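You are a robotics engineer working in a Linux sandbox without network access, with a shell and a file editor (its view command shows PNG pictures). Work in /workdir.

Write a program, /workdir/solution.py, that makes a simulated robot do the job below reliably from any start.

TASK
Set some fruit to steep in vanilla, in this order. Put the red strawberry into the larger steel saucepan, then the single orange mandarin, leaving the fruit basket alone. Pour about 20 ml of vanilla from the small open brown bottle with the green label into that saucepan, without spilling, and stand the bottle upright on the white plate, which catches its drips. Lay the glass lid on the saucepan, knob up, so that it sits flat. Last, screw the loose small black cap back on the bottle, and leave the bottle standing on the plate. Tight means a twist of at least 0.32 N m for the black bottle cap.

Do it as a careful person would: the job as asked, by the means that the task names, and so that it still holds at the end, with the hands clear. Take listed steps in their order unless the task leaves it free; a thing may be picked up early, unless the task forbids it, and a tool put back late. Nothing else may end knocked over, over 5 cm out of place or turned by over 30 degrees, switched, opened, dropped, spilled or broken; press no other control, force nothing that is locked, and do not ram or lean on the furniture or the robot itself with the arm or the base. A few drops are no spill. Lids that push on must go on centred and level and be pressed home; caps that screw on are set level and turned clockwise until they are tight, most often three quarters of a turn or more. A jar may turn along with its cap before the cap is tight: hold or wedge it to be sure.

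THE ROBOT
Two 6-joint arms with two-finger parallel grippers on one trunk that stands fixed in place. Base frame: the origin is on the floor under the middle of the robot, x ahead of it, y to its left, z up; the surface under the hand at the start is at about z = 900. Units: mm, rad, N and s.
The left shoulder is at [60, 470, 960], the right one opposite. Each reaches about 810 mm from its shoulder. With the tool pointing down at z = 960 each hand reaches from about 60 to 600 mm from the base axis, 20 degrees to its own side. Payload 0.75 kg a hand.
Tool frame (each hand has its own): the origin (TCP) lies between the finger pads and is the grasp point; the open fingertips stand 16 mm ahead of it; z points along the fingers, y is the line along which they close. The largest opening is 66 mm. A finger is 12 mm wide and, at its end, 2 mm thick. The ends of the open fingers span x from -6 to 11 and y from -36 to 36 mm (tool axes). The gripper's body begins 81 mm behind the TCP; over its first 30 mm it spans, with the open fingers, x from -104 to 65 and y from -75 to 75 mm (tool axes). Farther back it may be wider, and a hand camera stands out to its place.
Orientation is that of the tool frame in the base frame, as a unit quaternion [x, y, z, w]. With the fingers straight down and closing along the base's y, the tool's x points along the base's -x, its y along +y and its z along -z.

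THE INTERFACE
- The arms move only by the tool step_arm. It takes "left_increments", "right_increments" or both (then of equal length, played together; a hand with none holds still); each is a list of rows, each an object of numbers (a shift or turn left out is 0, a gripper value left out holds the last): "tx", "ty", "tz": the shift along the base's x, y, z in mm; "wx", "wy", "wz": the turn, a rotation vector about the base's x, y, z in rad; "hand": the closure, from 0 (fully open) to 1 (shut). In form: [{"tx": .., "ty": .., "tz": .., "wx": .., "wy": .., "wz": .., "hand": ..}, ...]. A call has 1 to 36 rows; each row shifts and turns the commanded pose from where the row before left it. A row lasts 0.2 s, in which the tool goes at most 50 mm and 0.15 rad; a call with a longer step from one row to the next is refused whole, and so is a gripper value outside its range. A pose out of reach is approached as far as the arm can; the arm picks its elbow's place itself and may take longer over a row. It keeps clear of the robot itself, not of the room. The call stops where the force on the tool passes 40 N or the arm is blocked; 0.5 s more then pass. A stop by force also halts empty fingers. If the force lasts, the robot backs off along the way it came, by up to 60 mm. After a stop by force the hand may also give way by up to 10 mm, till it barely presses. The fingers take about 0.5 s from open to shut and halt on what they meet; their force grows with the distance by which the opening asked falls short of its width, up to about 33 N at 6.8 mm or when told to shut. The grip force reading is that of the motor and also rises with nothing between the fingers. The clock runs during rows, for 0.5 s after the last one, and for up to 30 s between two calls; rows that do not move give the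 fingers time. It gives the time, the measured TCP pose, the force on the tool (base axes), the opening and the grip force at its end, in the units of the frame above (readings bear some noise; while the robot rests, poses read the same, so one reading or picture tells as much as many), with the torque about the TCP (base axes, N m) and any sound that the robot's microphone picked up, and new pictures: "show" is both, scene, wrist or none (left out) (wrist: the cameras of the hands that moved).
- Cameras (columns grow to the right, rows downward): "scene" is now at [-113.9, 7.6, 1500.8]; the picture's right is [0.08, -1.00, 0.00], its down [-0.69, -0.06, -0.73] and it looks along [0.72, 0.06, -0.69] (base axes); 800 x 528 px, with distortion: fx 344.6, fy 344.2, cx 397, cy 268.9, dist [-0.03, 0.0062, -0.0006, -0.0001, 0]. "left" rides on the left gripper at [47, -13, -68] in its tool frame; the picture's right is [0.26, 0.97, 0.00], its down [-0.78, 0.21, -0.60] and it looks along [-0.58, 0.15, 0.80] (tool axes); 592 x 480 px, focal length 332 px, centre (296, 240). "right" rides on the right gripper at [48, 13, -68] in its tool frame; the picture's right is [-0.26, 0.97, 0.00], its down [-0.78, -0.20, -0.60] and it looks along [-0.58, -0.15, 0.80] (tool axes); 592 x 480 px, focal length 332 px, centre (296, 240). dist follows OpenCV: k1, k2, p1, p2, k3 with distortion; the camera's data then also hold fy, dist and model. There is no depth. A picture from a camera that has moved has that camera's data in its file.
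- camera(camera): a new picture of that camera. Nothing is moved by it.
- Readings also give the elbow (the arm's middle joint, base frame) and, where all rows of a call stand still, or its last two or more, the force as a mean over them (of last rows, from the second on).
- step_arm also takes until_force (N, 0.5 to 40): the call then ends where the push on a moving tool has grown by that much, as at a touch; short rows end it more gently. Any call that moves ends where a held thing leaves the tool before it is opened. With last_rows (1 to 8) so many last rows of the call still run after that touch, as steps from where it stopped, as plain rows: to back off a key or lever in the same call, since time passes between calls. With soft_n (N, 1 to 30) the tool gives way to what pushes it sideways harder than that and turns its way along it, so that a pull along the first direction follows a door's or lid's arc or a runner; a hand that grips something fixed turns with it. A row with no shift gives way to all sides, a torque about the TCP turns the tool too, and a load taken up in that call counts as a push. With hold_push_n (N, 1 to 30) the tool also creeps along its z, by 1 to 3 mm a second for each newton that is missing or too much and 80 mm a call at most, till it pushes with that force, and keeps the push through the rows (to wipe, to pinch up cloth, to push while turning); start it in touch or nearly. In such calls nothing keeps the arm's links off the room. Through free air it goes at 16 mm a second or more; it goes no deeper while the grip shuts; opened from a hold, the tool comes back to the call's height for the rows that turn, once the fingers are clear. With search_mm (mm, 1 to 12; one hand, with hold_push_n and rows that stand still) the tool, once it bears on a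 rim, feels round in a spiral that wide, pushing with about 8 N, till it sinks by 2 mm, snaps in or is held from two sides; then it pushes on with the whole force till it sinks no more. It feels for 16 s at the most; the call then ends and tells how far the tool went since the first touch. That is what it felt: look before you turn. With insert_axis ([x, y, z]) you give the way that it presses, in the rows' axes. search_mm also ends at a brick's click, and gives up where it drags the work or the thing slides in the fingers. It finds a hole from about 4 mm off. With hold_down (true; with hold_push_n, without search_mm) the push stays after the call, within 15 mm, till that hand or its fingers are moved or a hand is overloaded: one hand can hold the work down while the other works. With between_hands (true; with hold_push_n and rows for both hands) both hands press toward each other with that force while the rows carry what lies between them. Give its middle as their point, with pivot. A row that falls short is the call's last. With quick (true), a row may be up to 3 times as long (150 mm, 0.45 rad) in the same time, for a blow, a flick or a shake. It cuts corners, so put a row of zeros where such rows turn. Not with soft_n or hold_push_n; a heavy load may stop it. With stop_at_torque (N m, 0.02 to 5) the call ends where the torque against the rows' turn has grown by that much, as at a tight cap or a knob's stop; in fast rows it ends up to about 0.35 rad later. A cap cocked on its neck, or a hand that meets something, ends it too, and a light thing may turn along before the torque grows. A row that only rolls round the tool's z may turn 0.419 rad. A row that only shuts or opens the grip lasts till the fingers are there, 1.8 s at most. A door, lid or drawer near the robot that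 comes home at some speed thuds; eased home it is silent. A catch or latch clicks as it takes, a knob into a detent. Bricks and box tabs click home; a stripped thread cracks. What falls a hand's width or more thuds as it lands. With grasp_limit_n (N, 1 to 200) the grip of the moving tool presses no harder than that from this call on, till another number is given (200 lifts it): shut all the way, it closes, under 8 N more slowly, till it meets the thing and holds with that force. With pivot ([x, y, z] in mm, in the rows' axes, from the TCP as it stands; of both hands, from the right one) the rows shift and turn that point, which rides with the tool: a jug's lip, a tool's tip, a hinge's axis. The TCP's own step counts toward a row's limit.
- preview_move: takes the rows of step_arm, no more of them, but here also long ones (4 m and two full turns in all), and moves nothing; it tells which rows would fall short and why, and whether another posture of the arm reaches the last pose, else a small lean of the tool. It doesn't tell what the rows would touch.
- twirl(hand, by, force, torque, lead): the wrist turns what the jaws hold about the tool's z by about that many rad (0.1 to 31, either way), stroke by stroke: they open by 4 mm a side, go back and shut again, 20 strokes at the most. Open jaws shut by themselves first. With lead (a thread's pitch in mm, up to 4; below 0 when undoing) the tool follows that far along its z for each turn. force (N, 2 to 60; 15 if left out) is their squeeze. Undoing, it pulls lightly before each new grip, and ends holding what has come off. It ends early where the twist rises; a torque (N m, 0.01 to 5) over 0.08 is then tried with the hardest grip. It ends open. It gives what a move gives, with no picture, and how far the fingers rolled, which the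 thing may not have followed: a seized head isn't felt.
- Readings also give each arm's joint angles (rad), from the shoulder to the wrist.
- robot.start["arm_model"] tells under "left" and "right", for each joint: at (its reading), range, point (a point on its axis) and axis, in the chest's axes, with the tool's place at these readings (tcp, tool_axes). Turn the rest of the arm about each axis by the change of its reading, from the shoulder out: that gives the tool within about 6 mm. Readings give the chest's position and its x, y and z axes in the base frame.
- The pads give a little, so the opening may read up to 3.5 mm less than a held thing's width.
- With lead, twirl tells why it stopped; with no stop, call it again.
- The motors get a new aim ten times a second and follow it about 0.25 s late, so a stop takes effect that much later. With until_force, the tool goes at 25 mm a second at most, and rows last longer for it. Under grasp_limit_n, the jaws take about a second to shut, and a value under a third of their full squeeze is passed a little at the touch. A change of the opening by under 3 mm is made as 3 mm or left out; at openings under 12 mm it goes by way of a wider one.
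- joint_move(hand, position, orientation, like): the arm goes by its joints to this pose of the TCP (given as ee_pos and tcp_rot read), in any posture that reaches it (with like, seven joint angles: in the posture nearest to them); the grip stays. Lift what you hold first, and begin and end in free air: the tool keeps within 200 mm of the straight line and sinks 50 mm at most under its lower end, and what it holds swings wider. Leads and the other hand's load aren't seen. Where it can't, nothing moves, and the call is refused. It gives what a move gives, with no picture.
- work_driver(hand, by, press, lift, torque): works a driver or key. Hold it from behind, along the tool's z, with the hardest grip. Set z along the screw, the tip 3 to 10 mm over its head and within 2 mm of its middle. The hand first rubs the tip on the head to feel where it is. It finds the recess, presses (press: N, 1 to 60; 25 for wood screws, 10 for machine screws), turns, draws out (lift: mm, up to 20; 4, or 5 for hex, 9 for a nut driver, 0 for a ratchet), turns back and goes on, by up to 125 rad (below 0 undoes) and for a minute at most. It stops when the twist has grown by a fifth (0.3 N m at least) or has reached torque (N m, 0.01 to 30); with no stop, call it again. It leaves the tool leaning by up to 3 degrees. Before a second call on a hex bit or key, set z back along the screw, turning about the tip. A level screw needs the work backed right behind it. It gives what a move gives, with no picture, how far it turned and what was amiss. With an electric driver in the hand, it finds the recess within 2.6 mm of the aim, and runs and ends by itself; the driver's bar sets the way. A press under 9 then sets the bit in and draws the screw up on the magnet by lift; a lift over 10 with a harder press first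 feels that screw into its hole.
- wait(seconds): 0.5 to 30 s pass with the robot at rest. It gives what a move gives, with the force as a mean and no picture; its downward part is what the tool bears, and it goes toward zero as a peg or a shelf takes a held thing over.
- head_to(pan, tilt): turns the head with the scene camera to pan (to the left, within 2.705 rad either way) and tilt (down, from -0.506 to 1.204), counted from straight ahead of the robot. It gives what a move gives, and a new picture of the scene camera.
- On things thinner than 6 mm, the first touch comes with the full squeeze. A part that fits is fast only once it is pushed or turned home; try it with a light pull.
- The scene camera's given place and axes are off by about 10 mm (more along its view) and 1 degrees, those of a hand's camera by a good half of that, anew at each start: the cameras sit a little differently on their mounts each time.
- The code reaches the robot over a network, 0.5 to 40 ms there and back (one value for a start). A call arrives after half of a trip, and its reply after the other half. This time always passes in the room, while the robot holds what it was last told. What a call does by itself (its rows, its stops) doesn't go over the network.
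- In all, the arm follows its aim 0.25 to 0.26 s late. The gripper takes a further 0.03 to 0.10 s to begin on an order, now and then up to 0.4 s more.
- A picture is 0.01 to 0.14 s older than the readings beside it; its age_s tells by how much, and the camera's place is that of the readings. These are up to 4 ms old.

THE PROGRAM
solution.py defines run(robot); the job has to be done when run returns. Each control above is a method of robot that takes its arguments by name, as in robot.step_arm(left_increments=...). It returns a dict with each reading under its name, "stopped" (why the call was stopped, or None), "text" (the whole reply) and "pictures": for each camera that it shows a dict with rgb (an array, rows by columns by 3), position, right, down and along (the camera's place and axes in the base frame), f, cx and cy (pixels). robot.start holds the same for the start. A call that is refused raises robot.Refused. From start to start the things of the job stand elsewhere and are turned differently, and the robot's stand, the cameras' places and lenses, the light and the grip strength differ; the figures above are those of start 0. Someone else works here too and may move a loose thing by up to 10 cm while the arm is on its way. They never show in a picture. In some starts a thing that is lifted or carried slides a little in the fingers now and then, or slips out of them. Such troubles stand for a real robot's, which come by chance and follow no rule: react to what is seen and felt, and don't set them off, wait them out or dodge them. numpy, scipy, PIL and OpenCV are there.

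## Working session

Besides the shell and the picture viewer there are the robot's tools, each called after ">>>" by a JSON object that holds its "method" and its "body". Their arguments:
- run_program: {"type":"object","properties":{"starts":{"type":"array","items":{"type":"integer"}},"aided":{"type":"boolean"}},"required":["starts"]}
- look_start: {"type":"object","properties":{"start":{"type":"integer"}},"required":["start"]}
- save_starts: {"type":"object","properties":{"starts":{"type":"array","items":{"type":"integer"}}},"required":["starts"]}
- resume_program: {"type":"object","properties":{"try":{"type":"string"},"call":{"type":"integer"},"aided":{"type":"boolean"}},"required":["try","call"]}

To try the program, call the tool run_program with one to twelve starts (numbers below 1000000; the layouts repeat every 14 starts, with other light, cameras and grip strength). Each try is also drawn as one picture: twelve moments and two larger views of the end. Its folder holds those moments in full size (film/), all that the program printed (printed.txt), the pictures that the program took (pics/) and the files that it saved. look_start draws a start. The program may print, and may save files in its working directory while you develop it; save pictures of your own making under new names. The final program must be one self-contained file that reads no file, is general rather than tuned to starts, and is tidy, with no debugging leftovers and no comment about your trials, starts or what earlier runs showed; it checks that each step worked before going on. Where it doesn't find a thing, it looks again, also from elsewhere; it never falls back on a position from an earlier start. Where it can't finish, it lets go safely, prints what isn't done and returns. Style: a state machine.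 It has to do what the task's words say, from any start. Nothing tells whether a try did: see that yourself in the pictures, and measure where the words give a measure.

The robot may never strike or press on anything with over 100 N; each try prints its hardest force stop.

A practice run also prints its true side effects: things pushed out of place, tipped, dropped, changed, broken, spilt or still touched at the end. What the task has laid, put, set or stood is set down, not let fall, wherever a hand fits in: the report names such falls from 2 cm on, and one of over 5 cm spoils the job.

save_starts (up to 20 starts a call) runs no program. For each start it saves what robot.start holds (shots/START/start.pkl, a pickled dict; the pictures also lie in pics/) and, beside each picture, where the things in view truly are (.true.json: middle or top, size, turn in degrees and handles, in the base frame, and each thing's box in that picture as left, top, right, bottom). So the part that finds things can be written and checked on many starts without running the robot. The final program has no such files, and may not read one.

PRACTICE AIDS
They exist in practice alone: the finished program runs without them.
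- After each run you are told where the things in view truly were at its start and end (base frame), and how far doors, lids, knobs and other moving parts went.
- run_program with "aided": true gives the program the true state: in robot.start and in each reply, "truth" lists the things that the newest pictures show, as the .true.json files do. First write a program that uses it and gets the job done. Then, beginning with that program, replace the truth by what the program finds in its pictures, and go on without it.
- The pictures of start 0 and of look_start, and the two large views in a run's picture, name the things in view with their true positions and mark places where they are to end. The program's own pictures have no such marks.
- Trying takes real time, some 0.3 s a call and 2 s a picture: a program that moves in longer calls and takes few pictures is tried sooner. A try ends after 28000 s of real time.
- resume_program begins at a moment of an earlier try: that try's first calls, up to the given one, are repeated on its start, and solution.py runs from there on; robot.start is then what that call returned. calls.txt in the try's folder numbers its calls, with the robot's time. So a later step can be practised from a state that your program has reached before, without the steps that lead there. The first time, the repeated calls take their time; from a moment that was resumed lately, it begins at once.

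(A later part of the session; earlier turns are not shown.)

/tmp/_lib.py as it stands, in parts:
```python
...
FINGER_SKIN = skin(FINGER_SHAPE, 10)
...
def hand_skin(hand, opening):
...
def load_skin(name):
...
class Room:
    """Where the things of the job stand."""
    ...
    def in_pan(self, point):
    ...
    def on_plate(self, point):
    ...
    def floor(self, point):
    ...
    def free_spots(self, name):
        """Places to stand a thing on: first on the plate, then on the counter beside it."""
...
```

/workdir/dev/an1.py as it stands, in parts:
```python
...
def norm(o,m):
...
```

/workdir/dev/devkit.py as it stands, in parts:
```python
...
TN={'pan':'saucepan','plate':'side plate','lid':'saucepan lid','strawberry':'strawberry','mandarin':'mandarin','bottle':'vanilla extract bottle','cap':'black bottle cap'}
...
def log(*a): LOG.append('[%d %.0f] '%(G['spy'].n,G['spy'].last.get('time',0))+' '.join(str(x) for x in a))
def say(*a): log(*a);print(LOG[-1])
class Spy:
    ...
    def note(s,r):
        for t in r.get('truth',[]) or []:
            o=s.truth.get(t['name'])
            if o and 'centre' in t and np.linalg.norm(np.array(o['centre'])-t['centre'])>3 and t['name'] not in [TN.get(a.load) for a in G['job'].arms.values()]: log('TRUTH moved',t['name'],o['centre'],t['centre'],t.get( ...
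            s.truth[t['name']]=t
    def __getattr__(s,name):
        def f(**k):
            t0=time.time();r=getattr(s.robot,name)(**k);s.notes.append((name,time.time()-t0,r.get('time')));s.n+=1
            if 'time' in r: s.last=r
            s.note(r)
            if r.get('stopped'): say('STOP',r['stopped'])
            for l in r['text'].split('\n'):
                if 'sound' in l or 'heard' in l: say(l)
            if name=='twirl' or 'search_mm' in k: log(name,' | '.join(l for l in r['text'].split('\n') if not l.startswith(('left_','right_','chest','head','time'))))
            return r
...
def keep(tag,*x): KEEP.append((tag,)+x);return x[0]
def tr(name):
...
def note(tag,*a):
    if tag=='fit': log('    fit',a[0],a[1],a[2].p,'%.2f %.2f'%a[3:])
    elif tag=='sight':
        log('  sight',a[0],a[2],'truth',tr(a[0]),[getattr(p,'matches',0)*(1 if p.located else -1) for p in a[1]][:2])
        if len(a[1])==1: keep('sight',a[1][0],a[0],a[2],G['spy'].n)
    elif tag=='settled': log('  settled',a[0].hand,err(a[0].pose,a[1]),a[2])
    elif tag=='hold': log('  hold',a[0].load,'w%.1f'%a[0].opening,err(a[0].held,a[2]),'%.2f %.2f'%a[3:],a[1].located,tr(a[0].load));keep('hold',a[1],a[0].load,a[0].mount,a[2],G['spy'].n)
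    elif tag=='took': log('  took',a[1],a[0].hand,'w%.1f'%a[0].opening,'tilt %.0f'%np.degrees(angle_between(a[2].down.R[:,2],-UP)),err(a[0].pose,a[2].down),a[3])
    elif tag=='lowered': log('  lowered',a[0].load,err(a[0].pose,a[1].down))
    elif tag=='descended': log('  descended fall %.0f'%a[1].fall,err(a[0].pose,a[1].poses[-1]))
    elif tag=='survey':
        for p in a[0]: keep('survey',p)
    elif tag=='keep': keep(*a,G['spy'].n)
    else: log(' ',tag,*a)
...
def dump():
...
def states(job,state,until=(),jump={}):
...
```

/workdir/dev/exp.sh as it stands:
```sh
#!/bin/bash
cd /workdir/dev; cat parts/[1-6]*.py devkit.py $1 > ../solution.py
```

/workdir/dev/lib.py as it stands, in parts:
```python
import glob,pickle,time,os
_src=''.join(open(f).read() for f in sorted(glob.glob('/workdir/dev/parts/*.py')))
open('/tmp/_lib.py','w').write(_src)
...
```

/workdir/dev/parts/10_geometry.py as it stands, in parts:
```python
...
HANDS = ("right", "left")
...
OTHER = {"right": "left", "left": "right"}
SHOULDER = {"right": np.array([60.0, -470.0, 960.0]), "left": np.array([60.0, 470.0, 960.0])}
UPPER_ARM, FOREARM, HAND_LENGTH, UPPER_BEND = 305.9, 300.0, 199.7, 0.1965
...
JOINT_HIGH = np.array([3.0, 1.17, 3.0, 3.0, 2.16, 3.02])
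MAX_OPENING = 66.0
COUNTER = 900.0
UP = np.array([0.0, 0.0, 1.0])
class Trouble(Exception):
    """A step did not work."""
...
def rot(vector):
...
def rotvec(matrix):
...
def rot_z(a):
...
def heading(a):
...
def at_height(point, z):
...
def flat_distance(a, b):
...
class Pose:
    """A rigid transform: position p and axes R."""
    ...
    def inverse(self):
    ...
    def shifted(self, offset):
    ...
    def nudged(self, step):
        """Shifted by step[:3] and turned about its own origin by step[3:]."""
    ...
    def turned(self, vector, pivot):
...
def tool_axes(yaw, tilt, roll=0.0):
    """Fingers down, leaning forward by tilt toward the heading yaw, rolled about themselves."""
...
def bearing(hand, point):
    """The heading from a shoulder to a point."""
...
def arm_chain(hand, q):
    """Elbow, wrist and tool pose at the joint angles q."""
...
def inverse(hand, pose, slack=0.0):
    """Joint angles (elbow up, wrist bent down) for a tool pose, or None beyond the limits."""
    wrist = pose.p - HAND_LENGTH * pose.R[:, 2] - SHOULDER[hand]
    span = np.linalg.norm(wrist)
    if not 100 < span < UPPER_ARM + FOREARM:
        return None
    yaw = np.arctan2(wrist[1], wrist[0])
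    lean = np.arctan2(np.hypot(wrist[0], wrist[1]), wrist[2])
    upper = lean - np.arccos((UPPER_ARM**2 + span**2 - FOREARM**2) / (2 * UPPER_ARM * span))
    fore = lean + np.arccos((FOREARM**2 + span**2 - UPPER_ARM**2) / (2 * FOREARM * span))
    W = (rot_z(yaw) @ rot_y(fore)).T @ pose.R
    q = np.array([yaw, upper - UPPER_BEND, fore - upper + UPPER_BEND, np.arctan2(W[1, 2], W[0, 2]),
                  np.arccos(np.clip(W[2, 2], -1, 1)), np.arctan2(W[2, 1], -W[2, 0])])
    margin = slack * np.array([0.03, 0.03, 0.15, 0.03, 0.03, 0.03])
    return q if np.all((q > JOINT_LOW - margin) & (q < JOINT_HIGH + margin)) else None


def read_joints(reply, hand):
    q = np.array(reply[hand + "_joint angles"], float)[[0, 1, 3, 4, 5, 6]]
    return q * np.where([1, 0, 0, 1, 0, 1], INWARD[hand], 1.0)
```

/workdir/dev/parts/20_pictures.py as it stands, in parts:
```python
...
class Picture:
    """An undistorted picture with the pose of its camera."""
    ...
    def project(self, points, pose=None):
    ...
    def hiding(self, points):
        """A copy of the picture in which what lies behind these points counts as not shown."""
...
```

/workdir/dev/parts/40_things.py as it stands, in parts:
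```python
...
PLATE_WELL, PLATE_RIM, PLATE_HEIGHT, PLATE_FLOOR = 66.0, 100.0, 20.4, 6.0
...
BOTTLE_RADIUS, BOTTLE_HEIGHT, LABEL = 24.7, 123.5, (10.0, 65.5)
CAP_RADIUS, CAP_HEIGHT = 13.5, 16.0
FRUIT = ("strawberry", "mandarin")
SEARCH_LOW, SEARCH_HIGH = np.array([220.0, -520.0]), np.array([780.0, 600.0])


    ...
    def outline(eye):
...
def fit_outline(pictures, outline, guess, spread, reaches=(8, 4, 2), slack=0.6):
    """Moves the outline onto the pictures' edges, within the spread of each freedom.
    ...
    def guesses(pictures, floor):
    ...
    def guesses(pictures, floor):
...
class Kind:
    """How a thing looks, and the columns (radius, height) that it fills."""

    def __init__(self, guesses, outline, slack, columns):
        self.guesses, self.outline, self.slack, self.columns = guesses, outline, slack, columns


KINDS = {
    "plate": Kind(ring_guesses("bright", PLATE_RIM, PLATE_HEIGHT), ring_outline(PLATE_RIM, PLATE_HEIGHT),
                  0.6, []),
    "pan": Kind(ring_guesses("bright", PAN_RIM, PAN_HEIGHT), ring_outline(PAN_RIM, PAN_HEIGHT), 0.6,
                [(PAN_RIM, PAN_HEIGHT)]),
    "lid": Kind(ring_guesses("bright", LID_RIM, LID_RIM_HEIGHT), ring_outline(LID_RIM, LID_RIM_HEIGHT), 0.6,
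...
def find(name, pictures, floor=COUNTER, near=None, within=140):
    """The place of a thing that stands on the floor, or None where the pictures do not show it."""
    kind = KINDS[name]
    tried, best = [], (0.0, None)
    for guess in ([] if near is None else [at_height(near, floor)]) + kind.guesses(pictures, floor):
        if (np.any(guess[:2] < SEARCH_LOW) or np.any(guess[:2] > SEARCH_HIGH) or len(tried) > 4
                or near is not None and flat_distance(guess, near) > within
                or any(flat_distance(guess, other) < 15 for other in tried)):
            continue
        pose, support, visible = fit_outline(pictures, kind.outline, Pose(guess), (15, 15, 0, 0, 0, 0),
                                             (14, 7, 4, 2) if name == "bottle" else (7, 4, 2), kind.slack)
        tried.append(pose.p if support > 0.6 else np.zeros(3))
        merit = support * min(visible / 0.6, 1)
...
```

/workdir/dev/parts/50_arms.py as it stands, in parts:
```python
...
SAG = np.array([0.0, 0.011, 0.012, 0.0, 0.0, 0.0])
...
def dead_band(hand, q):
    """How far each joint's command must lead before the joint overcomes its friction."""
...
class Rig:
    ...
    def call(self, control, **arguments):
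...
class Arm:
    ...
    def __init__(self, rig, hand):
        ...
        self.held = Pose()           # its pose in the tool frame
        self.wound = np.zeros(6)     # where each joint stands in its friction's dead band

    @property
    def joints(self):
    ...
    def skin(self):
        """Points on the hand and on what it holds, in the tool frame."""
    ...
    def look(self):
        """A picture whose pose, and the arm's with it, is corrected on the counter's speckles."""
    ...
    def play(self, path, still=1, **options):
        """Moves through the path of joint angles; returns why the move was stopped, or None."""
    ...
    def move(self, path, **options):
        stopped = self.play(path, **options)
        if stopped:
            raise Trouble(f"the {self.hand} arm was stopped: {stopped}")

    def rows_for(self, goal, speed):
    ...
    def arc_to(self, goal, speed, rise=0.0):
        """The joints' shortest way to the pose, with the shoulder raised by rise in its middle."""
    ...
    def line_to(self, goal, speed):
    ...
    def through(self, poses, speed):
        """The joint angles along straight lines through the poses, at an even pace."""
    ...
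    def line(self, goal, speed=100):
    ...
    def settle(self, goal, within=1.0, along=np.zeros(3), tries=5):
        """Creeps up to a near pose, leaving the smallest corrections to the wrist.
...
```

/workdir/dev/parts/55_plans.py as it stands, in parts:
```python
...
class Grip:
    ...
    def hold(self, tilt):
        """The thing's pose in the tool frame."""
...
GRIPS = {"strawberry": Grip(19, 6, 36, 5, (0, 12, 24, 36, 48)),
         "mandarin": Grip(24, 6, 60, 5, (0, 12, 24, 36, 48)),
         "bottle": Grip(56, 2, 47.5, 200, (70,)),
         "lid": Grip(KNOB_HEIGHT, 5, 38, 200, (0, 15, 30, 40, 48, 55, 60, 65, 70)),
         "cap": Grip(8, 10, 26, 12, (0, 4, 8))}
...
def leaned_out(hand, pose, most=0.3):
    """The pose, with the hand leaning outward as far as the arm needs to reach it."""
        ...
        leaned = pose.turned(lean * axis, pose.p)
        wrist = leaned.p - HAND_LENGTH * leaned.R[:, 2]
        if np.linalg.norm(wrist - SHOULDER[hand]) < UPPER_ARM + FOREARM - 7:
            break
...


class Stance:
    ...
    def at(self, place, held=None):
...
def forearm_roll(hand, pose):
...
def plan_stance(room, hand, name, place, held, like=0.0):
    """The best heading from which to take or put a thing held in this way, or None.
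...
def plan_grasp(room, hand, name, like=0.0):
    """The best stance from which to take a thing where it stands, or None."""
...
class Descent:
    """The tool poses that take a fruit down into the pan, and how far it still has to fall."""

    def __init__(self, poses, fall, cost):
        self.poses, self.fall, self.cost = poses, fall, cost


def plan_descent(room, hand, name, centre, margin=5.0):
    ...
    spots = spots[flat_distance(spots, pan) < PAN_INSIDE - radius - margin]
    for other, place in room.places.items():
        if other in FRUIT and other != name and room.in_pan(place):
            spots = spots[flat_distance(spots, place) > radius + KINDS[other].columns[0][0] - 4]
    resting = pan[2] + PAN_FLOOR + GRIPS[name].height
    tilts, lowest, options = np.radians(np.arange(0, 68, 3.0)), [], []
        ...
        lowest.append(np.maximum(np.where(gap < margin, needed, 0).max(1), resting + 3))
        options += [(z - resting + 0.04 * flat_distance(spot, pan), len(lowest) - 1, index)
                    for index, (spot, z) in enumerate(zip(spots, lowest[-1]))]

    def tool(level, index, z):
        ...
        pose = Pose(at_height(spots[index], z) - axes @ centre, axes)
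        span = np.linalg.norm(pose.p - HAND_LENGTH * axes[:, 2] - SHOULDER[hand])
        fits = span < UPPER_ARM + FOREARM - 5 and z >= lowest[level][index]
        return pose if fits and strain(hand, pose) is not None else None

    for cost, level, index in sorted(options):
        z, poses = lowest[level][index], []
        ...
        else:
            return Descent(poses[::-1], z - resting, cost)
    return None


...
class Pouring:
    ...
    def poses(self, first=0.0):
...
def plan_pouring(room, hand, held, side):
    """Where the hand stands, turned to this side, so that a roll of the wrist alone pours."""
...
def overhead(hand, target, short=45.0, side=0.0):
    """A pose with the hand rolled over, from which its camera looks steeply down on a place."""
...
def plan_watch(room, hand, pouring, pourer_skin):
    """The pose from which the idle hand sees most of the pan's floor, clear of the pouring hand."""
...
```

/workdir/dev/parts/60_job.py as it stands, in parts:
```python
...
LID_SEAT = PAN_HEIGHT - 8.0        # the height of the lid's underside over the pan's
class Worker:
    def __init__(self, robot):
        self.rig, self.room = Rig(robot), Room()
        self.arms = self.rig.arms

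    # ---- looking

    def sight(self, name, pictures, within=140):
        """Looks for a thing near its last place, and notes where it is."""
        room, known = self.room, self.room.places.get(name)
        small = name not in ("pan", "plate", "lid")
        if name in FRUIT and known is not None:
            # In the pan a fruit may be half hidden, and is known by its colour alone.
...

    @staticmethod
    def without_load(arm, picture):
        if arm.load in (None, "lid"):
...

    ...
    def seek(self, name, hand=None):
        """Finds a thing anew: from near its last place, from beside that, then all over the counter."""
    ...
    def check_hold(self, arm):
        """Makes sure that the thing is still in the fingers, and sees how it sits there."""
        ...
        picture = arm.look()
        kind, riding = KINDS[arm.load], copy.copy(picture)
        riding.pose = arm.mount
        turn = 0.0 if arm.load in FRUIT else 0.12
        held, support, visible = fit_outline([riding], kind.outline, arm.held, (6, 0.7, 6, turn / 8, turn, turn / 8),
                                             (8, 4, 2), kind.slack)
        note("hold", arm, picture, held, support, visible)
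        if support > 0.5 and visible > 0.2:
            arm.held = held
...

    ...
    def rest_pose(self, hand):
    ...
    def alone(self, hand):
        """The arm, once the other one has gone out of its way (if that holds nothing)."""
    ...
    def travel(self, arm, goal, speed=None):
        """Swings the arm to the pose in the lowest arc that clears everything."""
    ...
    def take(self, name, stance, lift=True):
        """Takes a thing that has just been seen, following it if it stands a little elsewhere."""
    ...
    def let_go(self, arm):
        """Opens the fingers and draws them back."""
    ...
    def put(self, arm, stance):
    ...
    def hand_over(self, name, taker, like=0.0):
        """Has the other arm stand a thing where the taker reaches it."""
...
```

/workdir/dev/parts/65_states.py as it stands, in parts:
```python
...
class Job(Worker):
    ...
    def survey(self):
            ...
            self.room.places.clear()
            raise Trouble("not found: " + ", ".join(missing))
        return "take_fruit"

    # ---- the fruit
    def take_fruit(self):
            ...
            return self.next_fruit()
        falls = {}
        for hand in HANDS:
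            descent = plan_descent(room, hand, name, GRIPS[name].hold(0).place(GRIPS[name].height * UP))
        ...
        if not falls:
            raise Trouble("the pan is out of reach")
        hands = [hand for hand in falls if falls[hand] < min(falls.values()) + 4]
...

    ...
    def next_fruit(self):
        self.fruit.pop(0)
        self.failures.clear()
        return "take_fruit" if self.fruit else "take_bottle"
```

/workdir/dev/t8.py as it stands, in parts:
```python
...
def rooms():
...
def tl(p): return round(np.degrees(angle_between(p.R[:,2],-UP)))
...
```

View /workdir/runs/012_start0/film.png

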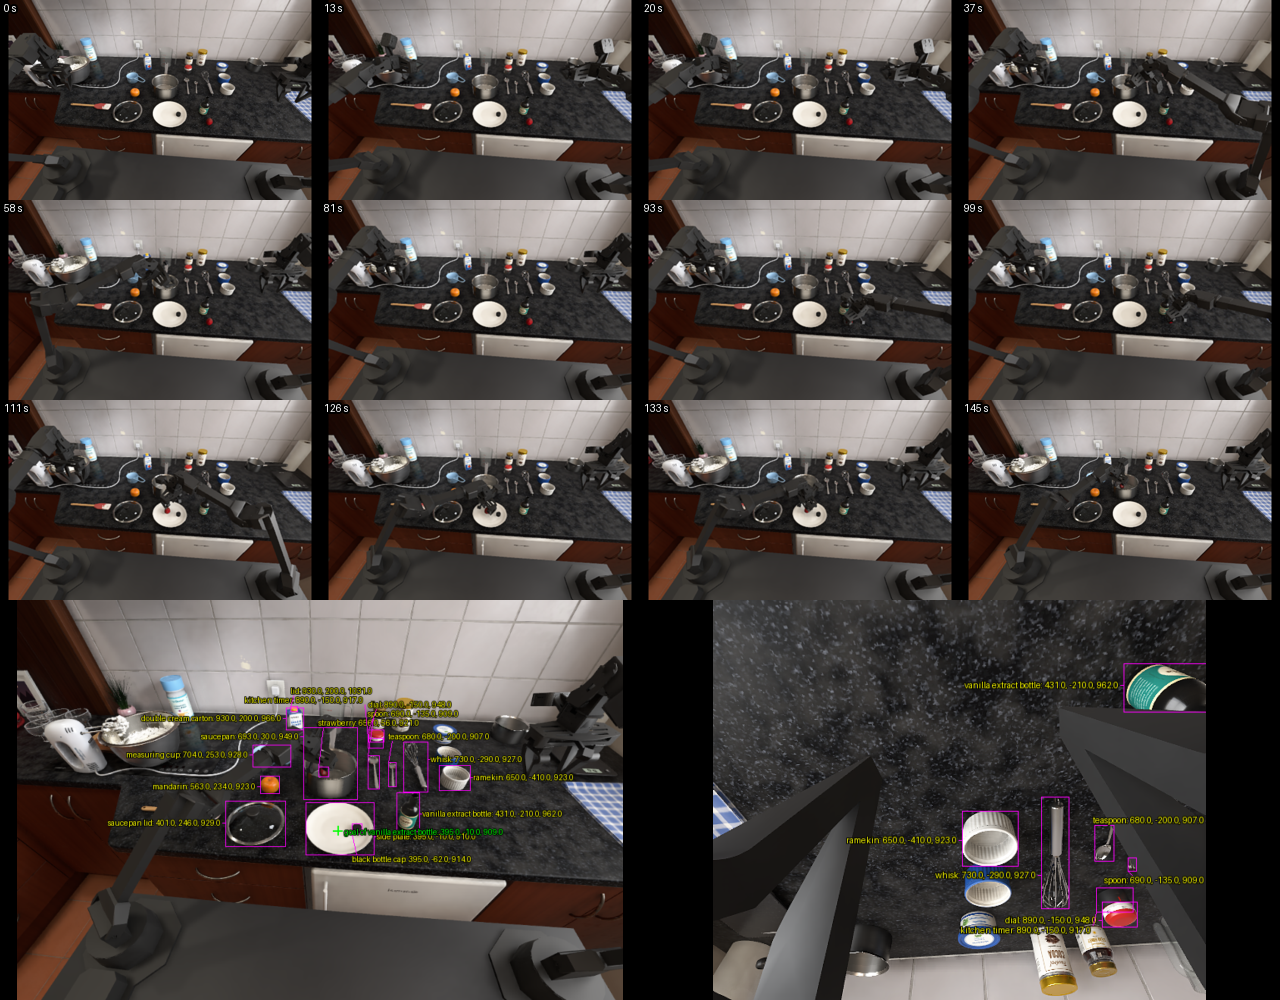

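```bash
cd /workdir/runs; tail -5 012_start0/calls.txt | cut -c1-600; ls 012_start0/pics | tail -5; grep -n "fit" 012_start2/log.txt | tail -32 | cut -c1-120
```

```text
85 138.6 s step_arm
86 138.6 s camera
87 141.3 s step_arm
88 143.8 s step_arm
89 145.1 s step_arm
099_left.png
100_left.json
100_left.png
102_left.json
102_left.png
34:[42 62]     fit mandarin [ 252.8 -290.9  900. ] [ 251.  -293.2  900. ] 0.20 1.27
35:[42 62]     fit mandarin [ 279.2 -174.2  900. ] [ 279.6 -169.5  900. ] 0.07 3.00
36:[42 62]     fit mandarin [519.5 384.4 900. ] [516.  393.1 900. ] 0.20 2.92
38:[42 62]     fit bottle [492.7 -87.5 900. ] [485.5 -84.2 900. ] 0.55 7.00
39:[42 62]     fit bottle [484.2 -78.3 900. ] [485.5 -84.2 900. ] 0.55 7.00
40:[42 62]     fit bottle [490.1 -82.8 900. ] [485.5 -84.2 900. ] 0.55 7.00
41:[42 62]     fit bottle [487.4 -95.6 900. ] [485.5 -84.2 900. ] 0.55 7.00
42:[42 62]     fit bottle [509.  -79.7 900. ] [506.6 -75.3 900. ] 0.18 7.00
44:[42 62]     fit cap [395.6 135.7 906. ] [394.4 136.3 906. ] 0.80 6.07
45:[42 62]     fit cap [711.4 398.3 906. ] [707.6 401.8 906. ] 0.43 1.00
46:[42 62]     fit cap [732.3 433.8 906. ] [737.1 434.4 906. ] 0.36 1.26
47:[42 62]     fit cap [692.1 437.  906. ] [686.2 436.2 906. ] 0.41 1.00
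48:[42 62]     fit cap [767.8 565.9 906. ] [773.2 567.7 906. ] 0.55 0.43
51:[44 81]     fit strawberry [373.7  36.2 900. ] [372.2  37.8 900. ] 0.98 1.00
53:[46 84]     fit strawberry [372.2  37.8 900. ] [372.2  37.7 900. ] 1.00 1.00
56:[49 87]     fit strawberry [372.2  37.7 900. ] [371.9  37.9 900. ] 0.98 1.00
62:[57 100]     fit pan [609.2 229.  900. ] [609.6 229.  900. ] 1.00 0.45
63:[57 100]     fit pan [555. 310. 900.] [553.  310.1 900. ] 0.21 0.47
64:[57 100]     fit pan [592.5 202.5 900. ] [594.4 201.6 900. ] 0.30 0.38
68:[60 103]     fit pan [609.6 229.  900. ] [610.1 229.1 900. ] 0.97 0.28
69:[60 103]     fit pan [587.5 190.  900. ] [585.7 190.5 900. ] 0.17 0.24
70:[60 103]     fit pan [650.  267.5 900. ] [650.2 266.7 900. ] 0.18 0.28
76:[71 128]     fit mandarin [554.1 431.1 900. ] [554.5 430.6 900. ] 1.00 1.00
79:[74 132]     fit mandarin [554.5 430.6 900. ] [555.1 431.4 900. ] 1.00 1.00
82:[77 135]     fit mandarin [555.1 431.4 900. ] [554.9 431.1 900. ] 1.00 0.83
88:[84 144]     fit pan [609.6 229.  900. ] [609.7 229.  900. ] 1.00 0.16
89:[84 144]     fit pan [555. 310. 900.] [552.5 311.2 900. ] 0.30 0.36
102:[96 162]     fit pan [609.6 229.  900. ] [609.4 228.5 900. ] 0.97 0.32
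103:[96 162]     fit pan [342.5  97.5 900. ] [344.2  95.5 900. ] 0.17 1.51
104:[96 162]     fit pan [397.5 357.5 900. ] [397.4 359.2 900. ] 0.31 0.33
105:[96 162]     fit pan [382.5 142.5 900. ] [384.7 137.1 900. ] 0.16 1.88
106:[96 162]     fit pan [417.5 120.  900. ] [417.5 118.2 900. ] 0.18 2.15
```

```bash
cd /workdir/dev; cat > e9.py <<'E'
def body(job,spy):
    arm=job.arms['right'];rig=job.rig
    def wrist(span,el):
        w=SHOULDER['right']+span*np.array([np.cos(el)*np.cos(.5),np.cos(el)*np.sin(.5),np.sin(el)]);R=tool_axes(.5,0.9);return Pose(w+HAND_LENGTH*R[:,2],R)
    F=lambda:'%.0f'%np.linalg.norm(rig.readings['right_contact_force'])
    for span in (540,570,585,592,597,601):
        arm.play(arm.arc_to(wrist(span,0.45),150));o=[]
        for s,e in ((span,0.53),(span,0.45),(span-15,0.45),(span,0.45),(span-10,0.52),(span,0.45),(span-10,0.45),(span,0.52)):
            st=arm.play(arm.line_to(wrist(s,e),60),still=0);o.append(F()+('!' if st else ''))
        print(span,*o)
E
sed -i "s/if r.get('stopped'): say('STOP',r\['stopped'\])/if r.get('stopped'): say('STOP',r['stopped'][:95])/" devkit.py
./exp.sh e9.py
```

```text
(no output)
```

>>> {"method": "run_program", "body": {"starts": [0,3], "aided": true}}

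```text
start 0: the program ran to its end; ended at 75 s after 54 calls; force stops 2, the hardest at 40 N; side effects: none; picture: runs/013_start0/film.png
truly, at the start (base frame, mm): strawberry middle [351.0, -232.0, 922.0], turned 55.0 degrees; saucepan middle [693.0, 30.0, 949.0], turned 0.0 degrees; mandarin middle [563.0, 234.0, 923.0], turned -156.0 degrees; vanilla extract bottle middle [431.0, -210.0, 962.0], turned -119.0 degrees; side plate middle [395.0, -10.0, 910.0], turned -90.0 degrees; saucepan lid middle [401.0, 246.0, 929.0], turned -12.0 degrees; silicone spatula middle [430.0, 500.0, 906.0], turned -90.0 degrees; hob power key middle [644.0, 505.0, 903.0], slid to -0.0 (shut 0.0, open 2.0); ramekin middle [650.0, -410.0, 923.0], turned -90.0 degrees; hob plus key middle [644.0, 542.0, 903.0], slid to -0.0 (shut 0.0, open 2.0); hob minus key middle [644.0, 570.0, 903.0], slid to -0.0 (shut 0.0, open 2.0)
truly, at the end (base frame, mm): strawberry middle [351.0, -232.0, 922.0], turned 55.0 degrees; saucepan middle [693.0, 30.0, 949.0], turned 0.0 degrees; mandarin middle [563.0, 234.0, 923.0], turned -156.0 degrees; vanilla extract bottle middle [431.0, -210.0, 962.0], turned -119.0 degrees; side plate middle [395.0, -10.0, 910.0], turned -90.0 degrees; saucepan lid middle [401.0, 246.0, 929.0], turned -12.0 degrees; spoon middle [690.0, -135.0, 909.0], turned 2.0 degrees; teaspoon middle [680.0, -200.0, 907.0], turned -4.0 degrees; whisk middle [730.0, -290.0, 927.0], turned 3.0 degrees; silicone spatula middle [430.0, 500.0, 906.0], turned -90.0 degrees; dial middle [890.0, -150.0, 948.0], turned to 0.0 degrees (shut 0.0, open 355.0); kitchen timer middle [890.0, -150.0, 917.0], turned -90.0 degrees; ramekin middle [650.0, -410.0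, 923.0], turned -90.0 degrees; black bottle cap middle [395.0, -62.0, 914.0], turned -90.0 degrees; ramekin middle [780.0, -420.0, 923.0], turned -90.0 degrees; lid middle [1050.0, -170.0, 992.0], turned -90.0 degrees
truly, parts that move: hob power key slides from 0 (shut) to 2 (open) mm: -0 at the start, -0 to -0 on the way, -0 at the end; hob plus key slides from 0 (shut) to 2 (open) mm: -0 at the start, -0 to -0 on the way, -0 at the end; hob minus key slides from 0 (shut) to 2 (open) mm: -0 at the start, -0 to -0 on the way, -0 at the end; dial turns from 0 (shut) to 355 (open) degrees: 0 at the start, 0 to 0 on the way, 0 at the end
540 27 23 26 25 25 22 27 9
570 7 10 30 29 29 21 26 10
585 11 7 34 33 26 8 35 10
592 10 25 36 35 35 29 36 36
[45 64] STOP stopped in row 1 (right hand): the force on the tool passed its limit at 40 N (the readings are
597 10 10 37 35 36 36 40 22!
[52 72] STOP stopped in row 1 (right hand): the force on the tool passed its limit at 40 N (the readings are
601 7 13 36 34 39 32! 11 35
sim 75 s, real 98 s

start 3: the program ran to its end; ended at 75 s after 54 calls; force stops 0; side effects: none; picture: runs/013_start3/film.png
truly, at the start (base frame, mm): strawberry middle [320.0, -243.0, 922.0], turned -131.0 degrees; saucepan middle [693.0, 30.0, 949.0], turned 0.0 degrees; mandarin middle [566.0, 181.0, 923.0], turned 89.0 degrees; vanilla extract bottle middle [500.0, -159.0, 962.0], turned 170.0 degrees; side plate middle [395.0, -10.0, 910.0], turned -90.0 degrees; saucepan lid middle [371.0, 237.0, 929.0], turned 81.0 degrees; silicone spatula middle [430.0, 500.0, 906.0], turned -90.0 degrees; ramekin middle [650.0, -410.0, 923.0], turned -90.0 degrees; hob power key middle [644.0, 505.0, 903.0], slid to -0.0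 (shut 0.0, open 2.0); hob plus key middle [644.0, 542.0, 903.0], slid to -0.0 (shut 0.0, open 2.0); hob minus key middle [644.0, 570.0, 903.0], slid to -0.0 (shut 0.0, open 2.0)
truly, at the end (base frame, mm): strawberry middle [320.0, -243.0, 922.0], turned -131.0 degrees; saucepan middle [693.0, 30.0, 949.0], turned 0.0 degrees; mandarin middle [566.0, 181.0, 923.0], turned 89.0 degrees; vanilla extract bottle middle [500.0, -159.0, 962.0], turned 170.0 degrees; side plate middle [395.0, -10.0, 910.0], turned -90.0 degrees; saucepan lid middle [371.0, 237.0, 929.0], turned 81.0 degrees; spoon middle [690.0, -135.0, 909.0], turned 2.0 degrees; teaspoon middle [680.0, -200.0, 907.0], turned -4.0 degrees; whisk middle [730.0, -290.0, 927.0], turned 3.0 degrees; silicone spatula middle [430.0, 500.0, 906.0], turned -90.0 degrees; dial middle [890.0, -150.0, 948.0], turned to 0.0 degrees (shut 0.0, open 355.0); kitchen timer middle [890.0, -150.0, 917.0], turned -90.0 degrees; ramekin middle [650.0, -410.0, 923.0], turned -90.0 degrees; black bottle cap middle [395.0, -62.0, 914.0], turned -90.0 degrees; ramekin middle [780.0, -420.0, 923.0], turned -90.0 degrees; lid middle [1050.0, -170.0, 992.0], turned -90.0 degrees
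truly, parts that move: hob power key slides from 0 (shut) to 2 (open) mm: -0 at the start, -0 to -0 on the way, -0 at the end; hob plus key slides from 0 (shut) to 2 (open) mm: -0 at the start, -0 to -0 on the way, -0 at the end; hob minus key slides from 0 (shut) to 2 (open) mm: -0 at the start, -0 to -0 on the way, -0 at the end; dial turns from 0 (shut) to 355 (open) degrees: 0 at the start, 0 to 0 on the way, 0 at the end
540 14 11 24 22 24 20 24 9
570 10 17 30 26 27 24 30 8
585 9 10 33 30 31 27 34 10
592 8 10 32 31 31 28 36 7
597 7 5 35 31 35 31 36 28
601 7 29 36 30 38 31 36 10
sim 75 s, real 96 s
```

```bash
cd /workdir/dev
python - <<'E'
import re
def sub(p,*pairs):
    p='/workdir/dev/parts/'+p;s=open(p).read()
    for a,b in pairs:
        assert s.count(a)==1,(p,a,s.count(a));s=s.replace(a,b)
    open(p,'w').write(s)
sub('10_geometry.py',('''def read_joints(''','''def span(hand, pose):
    """The distance from shoulder to wrist."""
    return np.linalg.norm(pose.p - HAND_LENGTH * pose.R[:, 2] - SHOULDER[hand])


def read_joints('''),('''    span = np.linalg.norm(wrist)
    if not 100 < span < UPPER_ARM + FOREARM:''','''    length = np.linalg.norm(wrist)
    if not 100 < length < UPPER_ARM + FOREARM:'''),
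('(UPPER_ARM**2 + span**2 - FOREARM**2) / (2 * UPPER_ARM * span)','(UPPER_ARM**2 + length**2 - FOREARM**2) / (2 * UPPER_ARM * length)'),
('(FOREARM**2 + span**2 - UPPER_ARM**2) / (2 * FOREARM * span)','(FOREARM**2 + length**2 - UPPER_ARM**2) / (2 * FOREARM * length)'),
('MAX_OPENING = 66.0','FULL_SPAN = UPPER_ARM + FOREARM - 7\nMAX_OPENING = 66.0'))
sub('50_arms.py',('''                self.wound = np.zeros(6)
                return''','''                self.wound = np.minimum(SAG, dead_band(self.hand, self.joints))
                return'''),
('''        stopped = self.play(path, **options)
        if stopped:
            raise Trouble(f"the {self.hand} arm was stopped: {stopped}")
''','''        """Plays a path. Friction alone can stop an outstretched arm: it then goes on more slowly."""
        path = np.array(path)
        for _ in range(4):
            stopped = self.play(path, **options)
            if not stopped:
                return
            if span(self.hand, self.pose) < 550:
                break
            ahead = min(np.abs(path - self.joints).sum(1).argmin() + 1, len(path) - 1)
            corners = np.vstack([self.joints, path[ahead:]])
            path = np.linspace(corners[:-1], corners[1:], 3)[1:].transpose(1, 0, 2).reshape(-1, 6)
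        raise Trouble(f"the {self.hand} arm was stopped: {stopped}")
'''))
sub('55_plans.py',('''        wrist = leaned.p - HAND_LENGTH * leaned.R[:, 2]
        if np.linalg.norm(wrist - SHOULDER[hand]) < UPPER_ARM + FOREARM - 7:''','''        if span(hand, leaned) < FULL_SPAN:'''),
('''    for other, place in room.places.items():
        if other in FRUIT and other != name and room.in_pan(place):
            spots = spots[flat_distance(spots, place) > radius + KINDS[other].columns[0][0] - 4]
''','''    crowding = 0.25 * np.maximum(30 - flat_distance(spots, pan), 0)
    for other in FRUIT:
        if other != name and room.in_pan(room.places[other]):
            gap = flat_distance(spots, room.places[other]) - radius - KINDS[other].columns[0][0]
            crowding = 2 * np.maximum(-gap, 0)
'''),
('''        options += [(z - resting + 0.04 * flat_distance(spot, pan), len(lowest) - 1, index)
                    for index, (spot, z) in enumerate(zip(spots, lowest[-1]))]''',
'''        options += [(cost + tilt, len(lowest) - 1, index) for index, cost in enumerate(lowest[-1] + crowding)]'''),
('''        span = np.linalg.norm(pose.p - HAND_LENGTH * axes[:, 2] - SHOULDER[hand])
        fits = span < UPPER_ARM + FOREARM - 5 and''','''        fits = span(hand, pose) < FULL_SPAN and'''),
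('''    def __init__(self, poses, fall, cost):
        self.poses, self.fall, self.cost = poses, fall, cost''','''    def __init__(self, poses, fall):
        self.poses, self.fall = poses, fall'''),
('for cost, level, index in sorted(options):','for _, level, index in sorted(options):'),
('Descent(poses[::-1], z - resting, cost)','Descent(poses[::-1], z - resting)'))
sub('40_things.py',('''    for guess in ([] if near is None else [at_height(near, floor)]) + kind.guesses(pictures, floor):
''','''    if near is not None:
        pose, support, visible = fit_outline(pictures, kind.outline, Pose(at_height(near, floor)),
                                             (4, 4, 0, 0, 0, 0), (5, 3, 2), kind.slack)
        note('fit', name, near, pose, support, visible)
        if support > 0.8 and visible > 0.14 and flat_distance(pose.p, near) < 5:
            return pose.p
    for guess in ([] if near is None else [at_height(near, floor)]) + kind.guesses(pictures, floor):
'''))
sub('60_job.py',('''        kind, riding = KINDS[arm.load], copy.copy(picture)
        riding.pose = arm.mount
        turn = 0.0 if arm.load in FRUIT else 0.12
        held, support, visible = fit_outline([riding], kind.outline, arm.held, (6, 0.7, 6, turn / 8, turn, turn / 8),
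                                             (8, 4, 2), kind.slack)
''','''        kind, riding = KINDS[arm.load], copy.copy(picture)
        riding.pose = arm.mount
        spread = (6, 0.7, 6, 0.015, 0.12, 0.015)
        if arm.load in FRUIT:
            spread = np.r_[0.1 + 3 * (UP @ arm.pose.R) ** 8, 0, 0, 0]
        held, support, visible = fit_outline([riding], kind.outline, arm.held, spread, (8, 4, 2), kind.slack)
'''),
('''    @staticmethod
    def without_load(''','''    def head_picture(self):
        """A picture of the scene camera, less what the arms hide."""
        picture = Picture(self.rig.call("camera", camera="scene")["pictures"]["scene"])
        picture.pose = picture.pose.nudged(self.head_error)
        ball = 45 * np.vstack([np.eye(3), -np.eye(3)])
        for hand, arm in self.arms.items():
            elbow, wrist, _ = arm_chain(hand, arm.joints)
            points = arm.pose.place(arm.skin())
            for part in (points[:2 * len(FINGER_SKIN)], points[2 * len(FINGER_SKIN):],
                         np.vstack([wrist + ball, elbow + ball]), np.vstack([SHOULDER[hand] + ball, elbow + ball])):
                picture = picture.hiding(part)
        return picture

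    def align_head(self):
        """Finds the scene camera's error from the things whose places are known."""
        picture, points, pixels = self.head_picture(), [], []
        for name, place in self.room.places.items():
            seen = find(name, [picture], place[2], place, 60)
            if seen is not None:
                points.append(place + KINDS[name].middle * UP)
                pixels.append(picture.project(seen + KINDS[name].middle * UP))

        def misfit(step):
            gaps = picture.project(np.reshape(points, (-1, 3)), picture.pose.nudged(step)) - np.reshape(pixels, (-1, 2))
            return np.r_[gaps.ravel() / 0.5, step / [12, 12, 12, 0.02, 0.02, 0.02]]
        step = least_squares(misfit, np.zeros(6), loss="soft_l1", x_scale="jac").x
        self.head_error = self.head_error + step
        note("head", len(points), step * [1, 1, 1, 57, 57, 57], misfit(step)[:-6] / 2)
        note("keep", "head", picture)

    def glance(self):
        """Notes which of the things on the counter somebody has moved; returns their names."""
        picture, moved = self.head_picture(), []
        for name, place in self.room.places.items():
            if name in self.stowed or name in [arm.load for arm in self.arms.values()]:
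                continue
            seen = find(name, [picture], place[2], place)
            if seen is not None and flat_distance(seen, place) > 12:
                self.room.places[name] = at_height(seen, self.room.floor(seen) if name in SMALL else COUNTER)
                moved.append(name)
            note("glance", name, place, seen)
        note("keep", "glance", picture)
        return moved

    @staticmethod
    def without_load('''),
('''        self.arms = self.rig.arms
''','''        self.arms = self.rig.arms
        self.head_error = np.zeros(6)
        self.stowed = set()     # what lies in the pan or on another thing
'''),
('''        small = name not in ("pan", "plate", "lid")
''','''        small = name in SMALL
'''))
sub('40_things.py',('FRUIT = ("strawberry", "mandarin")\n','FRUIT = ("strawberry", "mandarin")\nSMALL = FRUIT + ("bottle", "cap")\n'),
('''    """How a thing looks, and the columns (radius, height) that it fills."""

    def __init__(self, guesses, outline, slack, columns):
        self.guesses, self.outline, self.slack, self.columns = guesses, outline, slack, columns
''','''    """How a thing looks, and the columns (radius, height) that it fills."""

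    def __init__(self, guesses, outline, slack, columns):
        self.guesses, self.outline, self.slack, self.columns = guesses, outline, slack, columns
        self.middle = np.vstack([edge[1] for edge in outline(np.array([500.0, 0, 500]))])[:, 2].mean()
'''))
sub('65_states.py',('''            raise Trouble("not found: " + ", ".join(missing))
''','''            raise Trouble("not found: " + ", ".join(missing))
        self.align_head()
'''),('''        self.fruit.pop(0)
''','''        self.stowed.add(self.fruit.pop(0))
'''),('''        falls = {}
''','''        self.glance()
        falls = {}
'''))
E
cat >> parts/55_plans.py <<'E'


def with_thing(room, name, place):
    """The room as it would be with the thing at this place (None: gone)."""
    other = Room()
    other.places = {key: value for key, value in {**room.places, name: place}.items() if value is not None}
    return other


def plan_standing(room, hand, held, like):
    """The stance that stands the bottle on the plate where it leaves room to take the cap."""
    plate, options = room.places["plate"], []
    spots = [spot for spot in room.free_spots("bottle") if room.on_plate(spot)]
    for spot in sorted(spots, key=lambda spot: flat_distance(spot, plate) / 4
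                       - min(flat_distance(spot, room.places["cap"]), 100))[:6]:
        stance = plan_stance(room, hand, "bottle", spot, held, like)
        if stance is not None:
            grasps = [plan_grasp(with_thing(room, "bottle", spot), capper, "cap") for capper in HANDS]
            stance.cost += min([grasp.cost for grasp in grasps if grasp] + [4])
            options.append(stance)
    return min(options, key=lambda option: option.cost, default=None)


def capping_place(room, capper):
    """The bottle's pose on the plate, as near its middle and as upright as the capping arm allows."""
    plate = room.places["plate"] + PLATE_FLOOR * UP
    yaw = bearing(capper, plate)
    for offset, lean in [(offset, 0) for offset in (0, 13, 26, 38)] + [(38, lean) for lean in np.arange(0.03, 0.3, 0.03)]:
        spot = plate - offset * heading(yaw)
        bottle = Pose(spot).turned(lean * np.cross(UP, -heading(yaw)), spot - BOTTLE_RADIUS * heading(yaw))
        if span(capper, bottle @ Pose([0, 0, BOTTLE_HEIGHT + 22], tool_axes(yaw, 0))) < FULL_SPAN - 5:
            return bottle, lean
    return None, np.inf
E
cat >> parts/65_states.py <<'E'

    # ---- the vanilla

    def take_bottle(self):
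        room, options = self.room, []
        self.seek("bottle")
        self.glance()
        held = GRIPS["bottle"].hold(GRIPS["bottle"].tilts[0])
        for hand in HANDS:
            for side in (-1, 1):
                pouring = plan_pouring(room, hand, held, side)
                if pouring is not None:
                    like = forearm_roll(hand, pouring.upright)
                    grasp = plan_grasp(room, hand, "bottle", like)
                    options.append((pouring.cost + (grasp.cost if grasp else 10), hand, side, like, grasp))
        note("pour options", [(round(o[0], 1), o[1], o[2], round(o[3], 1)) for o in options])
        if not options:
            raise Trouble("the pan is out of reach")
        _, hand, self.side, like, grasp = min(options, key=lambda option: option[0])
        if grasp is None:
            self.hand_over("bottle", hand, like)
            return "take_bottle"
        self.take("bottle", grasp)
        return "stand_bottle" if self.poured else "pour"

    def stand_bottle(self):
        arm = self.holder("bottle")
        self.seek("plate", OTHER[arm.hand])
        self.sight("cap", [self.arms[OTHER[arm.hand]].look()])
        self.alone(arm.hand)
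        self.glance()
        stance = plan_standing(self.room, arm.hand, arm.held, arm.joints[3])
        if stance is None:
            raise Trouble("there is no room for the bottle on the plate")
        self.put(arm, stance)
        if not self.room.on_plate(self.room.places["bottle"]):
            raise Trouble("the bottle does not stand on the plate")
        return "take_lid"

    # ---- the lid

    def take_lid(self):
        room, options = self.room, []
        self.seek("lid")
        self.glance()
        for hand in HANDS:
            for tilt in GRIPS["lid"].tilts:
                held = GRIPS["lid"].hold(tilt)
                laying = plan_stance(with_thing(room, "pan", None), hand, "lid", room.places["pan"] + LID_SEAT * UP, held)
                grasp = laying and plan_stance(room, hand, "lid", room.places["lid"], held,
                                               forearm_roll(hand, laying.down))
                if grasp:
                    options.append((grasp.cost + laying.cost + 1.5 * tilt, grasp))
        if not options:
            raise Trouble("the lid is out of reach")
        self.take("lid", min(options, key=lambda option: option[0])[1])
        return "lay_lid"

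    def lay_lid(self):
        arm, room = self.holder("lid"), self.room
        self.glance()
        stance = plan_stance(with_thing(room, "pan", None), arm.hand, "lid", room.places["pan"] + LID_SEAT * UP,
                             arm.held, arm.joints[3])
        if stance is None:
            raise Trouble("the pan is out of reach")
        self.travel(arm, stance.up)
        picture = self.check_hold(arm)
        self.sight("pan", [picture], within=20)
        stance = stance.at(room.places["pan"] + LID_SEAT * UP, arm.held)
        near = stance.down.shifted(13 * UP)
        arm.line(near, 40)
        self.check_hold(arm)
        arm.settle(near, within=0.9, along=UP)
        self.check_hold(arm)
        arm.line(stance.down.shifted(-2 * UP), 15)
        note("lowered", arm, stance)
        self.check_hold(arm)
        self.let_go(arm)
        note("keep", "lid", arm.look(), room.places["pan"])
        self.travel(arm, overhead(arm.hand, room.places["pan"], 100))
        note("keep", "lid", arm.look(), room.places["pan"])
        room.places["lid"] = stance.place
        self.stowed.add("lid")
        return "take_cap"

    # ---- the cap

    def take_cap(self):
        room, options = self.room, []
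        self.seek("cap")
        self.glance()
        for hand in HANDS:
            grasp = plan_grasp(room, hand, "cap")
            if grasp is not None:
                options.append((grasp.cost + 10 * capping_place(room, hand)[1], grasp))
        if not options:
            raise Trouble("the cap is out of reach")
        self.take("cap", min(options, key=lambda option: option[0])[1])
        return "hold_bottle"

    def hold_bottle(self):
        room, capper = self.room, self.holder("cap")
        holder = self.arms[OTHER[capper.hand]]
        self.travel(capper, self.rest_pose(capper.hand))
        self.seek("bottle", holder.hand)
        stance = plan_grasp(with_thing(room, "cap", None), holder.hand, "bottle")
        if stance is None:
            raise Trouble("the bottle is out of reach")
        stance = self.take("bottle", stance, lift=False)
        bottle, lean = capping_place(room, capper.hand)
        note("capping place", bottle.p, lean)
        self.shift_bottle(holder, bottle @ Pose(R=rot_z(stance.yaw)))
        return "seat_cap"

    def shift_bottle(self, arm, bottle):
        """Moves the held bottle to another pose on the plate, barely lifting it."""
        goal = bottle @ arm.held.inverse()
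        if np.linalg.norm(goal.p - arm.pose.p) > 4:
            arm.move(arm.through([arm.pose.shifted(5 * UP), goal.shifted(5 * UP)], 40))
            arm.look()
            arm.settle(goal.shifted(4 * UP), within=2, along=UP)
            arm.line(goal.shifted(-UP), 15)
        self.room.places["bottle"] = at_height((arm.pose @ arm.held).p, bottle.p[2])
E
python - <<'E'
p='/workdir/dev/devkit.py';s=open(p).read()
s=s.replace("if o and 'centre' in t and","if o and t['name'] in TN.values() and")
s=s.replace("    elif tag=='keep':","    elif tag=='glance':\n        if a[2] is None or flat_distance(a[1],a[2])>3: log('  glance',a[0],a[1],a[2])\n    elif tag=='keep':")
s=s.replace("say('STOP',r['stopped'][:95])","say('STOP',r['stopped'][:95],'spans',[round(span(h,a.pose)) for h,a in G['job'].arms.items()])")
open(p,'w').write(s)
E
cat > e10.py <<'E'
def body(job,spy):
    G['strict']=1
    states(job,'calibrate',until=['seat_cap'],jump={'take_fruit':'take_bottle','pour':'stand_bottle'})
    if not any(a.load=='cap' for a in job.arms.values()): return
    capper=job.holder('cap');holder=job.arms[OTHER[capper.hand]]
    bottle=holder.pose@holder.held;yaw=bearing(capper.hand,bottle.p)
    for roll in (0,1.5):
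        top=Pose(bottle.place([0,0,BOTTLE_HEIGHT+45]),rot(rotvec(bottle.R@rot_z(-np.arctan2(bottle.R[1,0],bottle.R[0,0]))))@tool_axes(yaw,0,roll))
        job.travel(capper,leaned_out(capper.hand,top));keep('over',job.check_hold(capper),bottle,capper.pose,capper.held,holder.pose,tr('bottle'))
    pickle.dump({'job':{k:v for k,v in job.__dict__.items() if k not in('rig','arms')},'map':job.rig.map,'arms':{h:{k:v for k,v in a.__dict__.items() if k!='rig'} for h,a in job.arms.items()}},open('state.pkl','wb'))
E
./exp.sh e10.py; cat > t8b.py <<'E'
from t8 import *
for k,r in rooms():
    t=time.time();o=[]
    held=GRIPS['bottle'].hold(np.radians(70));opts=[]
    for h in HANDS:
        for side in (-1,1):
            p=plan_pouring(r,h,held,side)
            if p:
                like=forearm_roll(h,p.upright);g=plan_grasp(r,h,'bottle',like);opts.append((p.cost+(g.cost if g else 10),h,side,like,g,p))
    c,h,side,like,g,p=min(opts,key=lambda o:o[0]);o.append('pour %s%+d c%.1f q3 %.1f/%s watch %s'%(h[0],side,c,like,g and '%.1f'%forearm_roll(h,g.down),plan_watch(r,OTHER[h],p,np.vstack([hand_skin(h,47),held.place(load_skin('bottle'))])) is not None))
    s=plan_standing(r,h,held,like);o.append('stand %s'%(s and '%s c%.1f q3 %.1f'%((s.place-r.places['plate'])[:2].round(),s.cost,forearm_roll(h,s.down))))
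    if s: r.places['bottle']=s.place
    opts=[]
    for h in HANDS:
        for tilt in GRIPS['lid'].tilts:
            hd=GRIPS['lid'].hold(tilt);l=plan_stance(with_thing(r,'pan',None),h,'lid',r.places['pan']+LID_SEAT*UP,hd);g=l and plan_stance(r,h,'lid',r.places['lid'],hd,forearm_roll(h,l.down))
            if g: opts.append((g.cost+l.cost+1.5*tilt,h[0],round(np.degrees(tilt)),round(span(h,l.down))))
    o.append('lid %s'%(min(opts)[1:] if opts else None,))
    for h in HANDS:
        g=plan_grasp(r,h,'cap')
        if g:
            b,lean=capping_place(r,h);hg=plan_grasp(with_thing(r,'cap',None),OTHER[h],'bottle');o.append('cap %s t%d c%.1f off%.0f lean%.2f hold %s'%(h[0],tl(g.down),g.cost,flat_distance(b.p,r.places['plate']),lean,hg and '%.1f'%hg.cost))
    print(k,' | '.join(o),'%.1f'%(time.time()-t))
E
python t8b.py
```

```text
0 pour r+1 c3.1 q3 1.2/1.2 watch True | stand [-28.  28.] c1.2 q3 1.7 | lid ('l', 55, 573) | cap r t0 c0.8 off38 lean0.06 hold 2.4 1.1
1 pour l-1 c4.1 q3 -1.0/-1.3 watch True | stand [ 15. -36.] c0.7 q3 -1.3 | lid ('l', 40, 581) | cap l t0 c0.5 off0 lean0.00 hold 2.4 1.1
2 pour l-1 c3.1 q3 -1.1/-1.3 watch True | stand [28. 28.] c0.9 q3 -2.0 | lid ('l', 30, 562) | cap l t0 c0.3 off0 lean0.00 hold 3.7 1.1
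3 pour r+1 c3.1 q3 1.2/1.3 watch True | stand [-28.  28.] c1.2 q3 1.7 | lid ('l', 55, 573) | cap r t0 c0.8 off38 lean0.06 hold 2.4 1.0
4 pour r+1 c3.1 q3 1.2/1.3 watch True | stand [-28.  28.] c1.2 q3 1.7 | lid ('l', 55, 573) | cap r t0 c0.8 off38 lean0.06 hold 2.4 1.1
5 pour r-1 c3.1 q3 -1.2/-1.3 watch True | stand [-28. -28.] c2.3 q3 -1.3 | lid ('l', 55, 573) | cap r t8 c2.1 off38 lean0.00 hold 2.5 0.6
6 pour r+1 c3.6 q3 1.2/1.3 watch True | stand [-28. -28.] c0.8 q3 1.3 | lid ('l', 48, 567) | cap l t0 c0.7 off13 lean0.00 hold 2.4 1.0
7 pour r-1 c3.1 q3 -1.3/-1.2 watch True | stand [ 15. -36.] c0.9 q3 -1.4 | lid ('l', 60, 571) | cap l t0 c0.5 off38 lean0.09 hold 2.4 1.6
8 pour r+1 c3.3 q3 0.6/1.1 watch True | stand [-15. -36.] c0.9 q3 1.5 | lid ('r', 60, 565) | cap r t0 c0.4 off0 lean0.00 hold 2.4 1.0
9 pour r+1 c3.4 q3 0.6/1.2 watch True | stand [ 0. 20.] c1.1 q3 1.3 | lid ('r', 55, 579) | cap r t8 c0.7 off13 lean0.00 hold 2.5 1.0
10 pour r+1 c3.2 q3 1.2/1.2 watch True | stand [-28.  28.] c1.2 q3 1.7 | lid ('l', 55, 573) | cap r t0 c0.8 off38 lean0.06 hold 2.4 1.1
11 pour l+1 c3.3 q3 0.7/1.3 watch True | stand [15. 36.] c1.0 q3 1.4 | lid ('l', 48, 560) | cap r t0 c0.4 off38 lean0.06 hold 2.4 | cap l t0 c1.0 off38 lean0.03 hold 2.4 1.6
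12 pour r+1 c3.8 q3 1.2/1.1 watch True | stand [-28. -28.] c1.0 q3 1.3 | lid ('l', 55, 573) | cap l t0 c0.8 off38 lean0.03 hold 2.4 1.1
13 pour l+1 c3.2 q3 0.8/1.3 watch True | stand [15. 36.] c0.9 q3 1.1 | lid ('l', 48, 567) | cap l t4 c0.5 off13 lean0.00 hold 2.4 1.0
```

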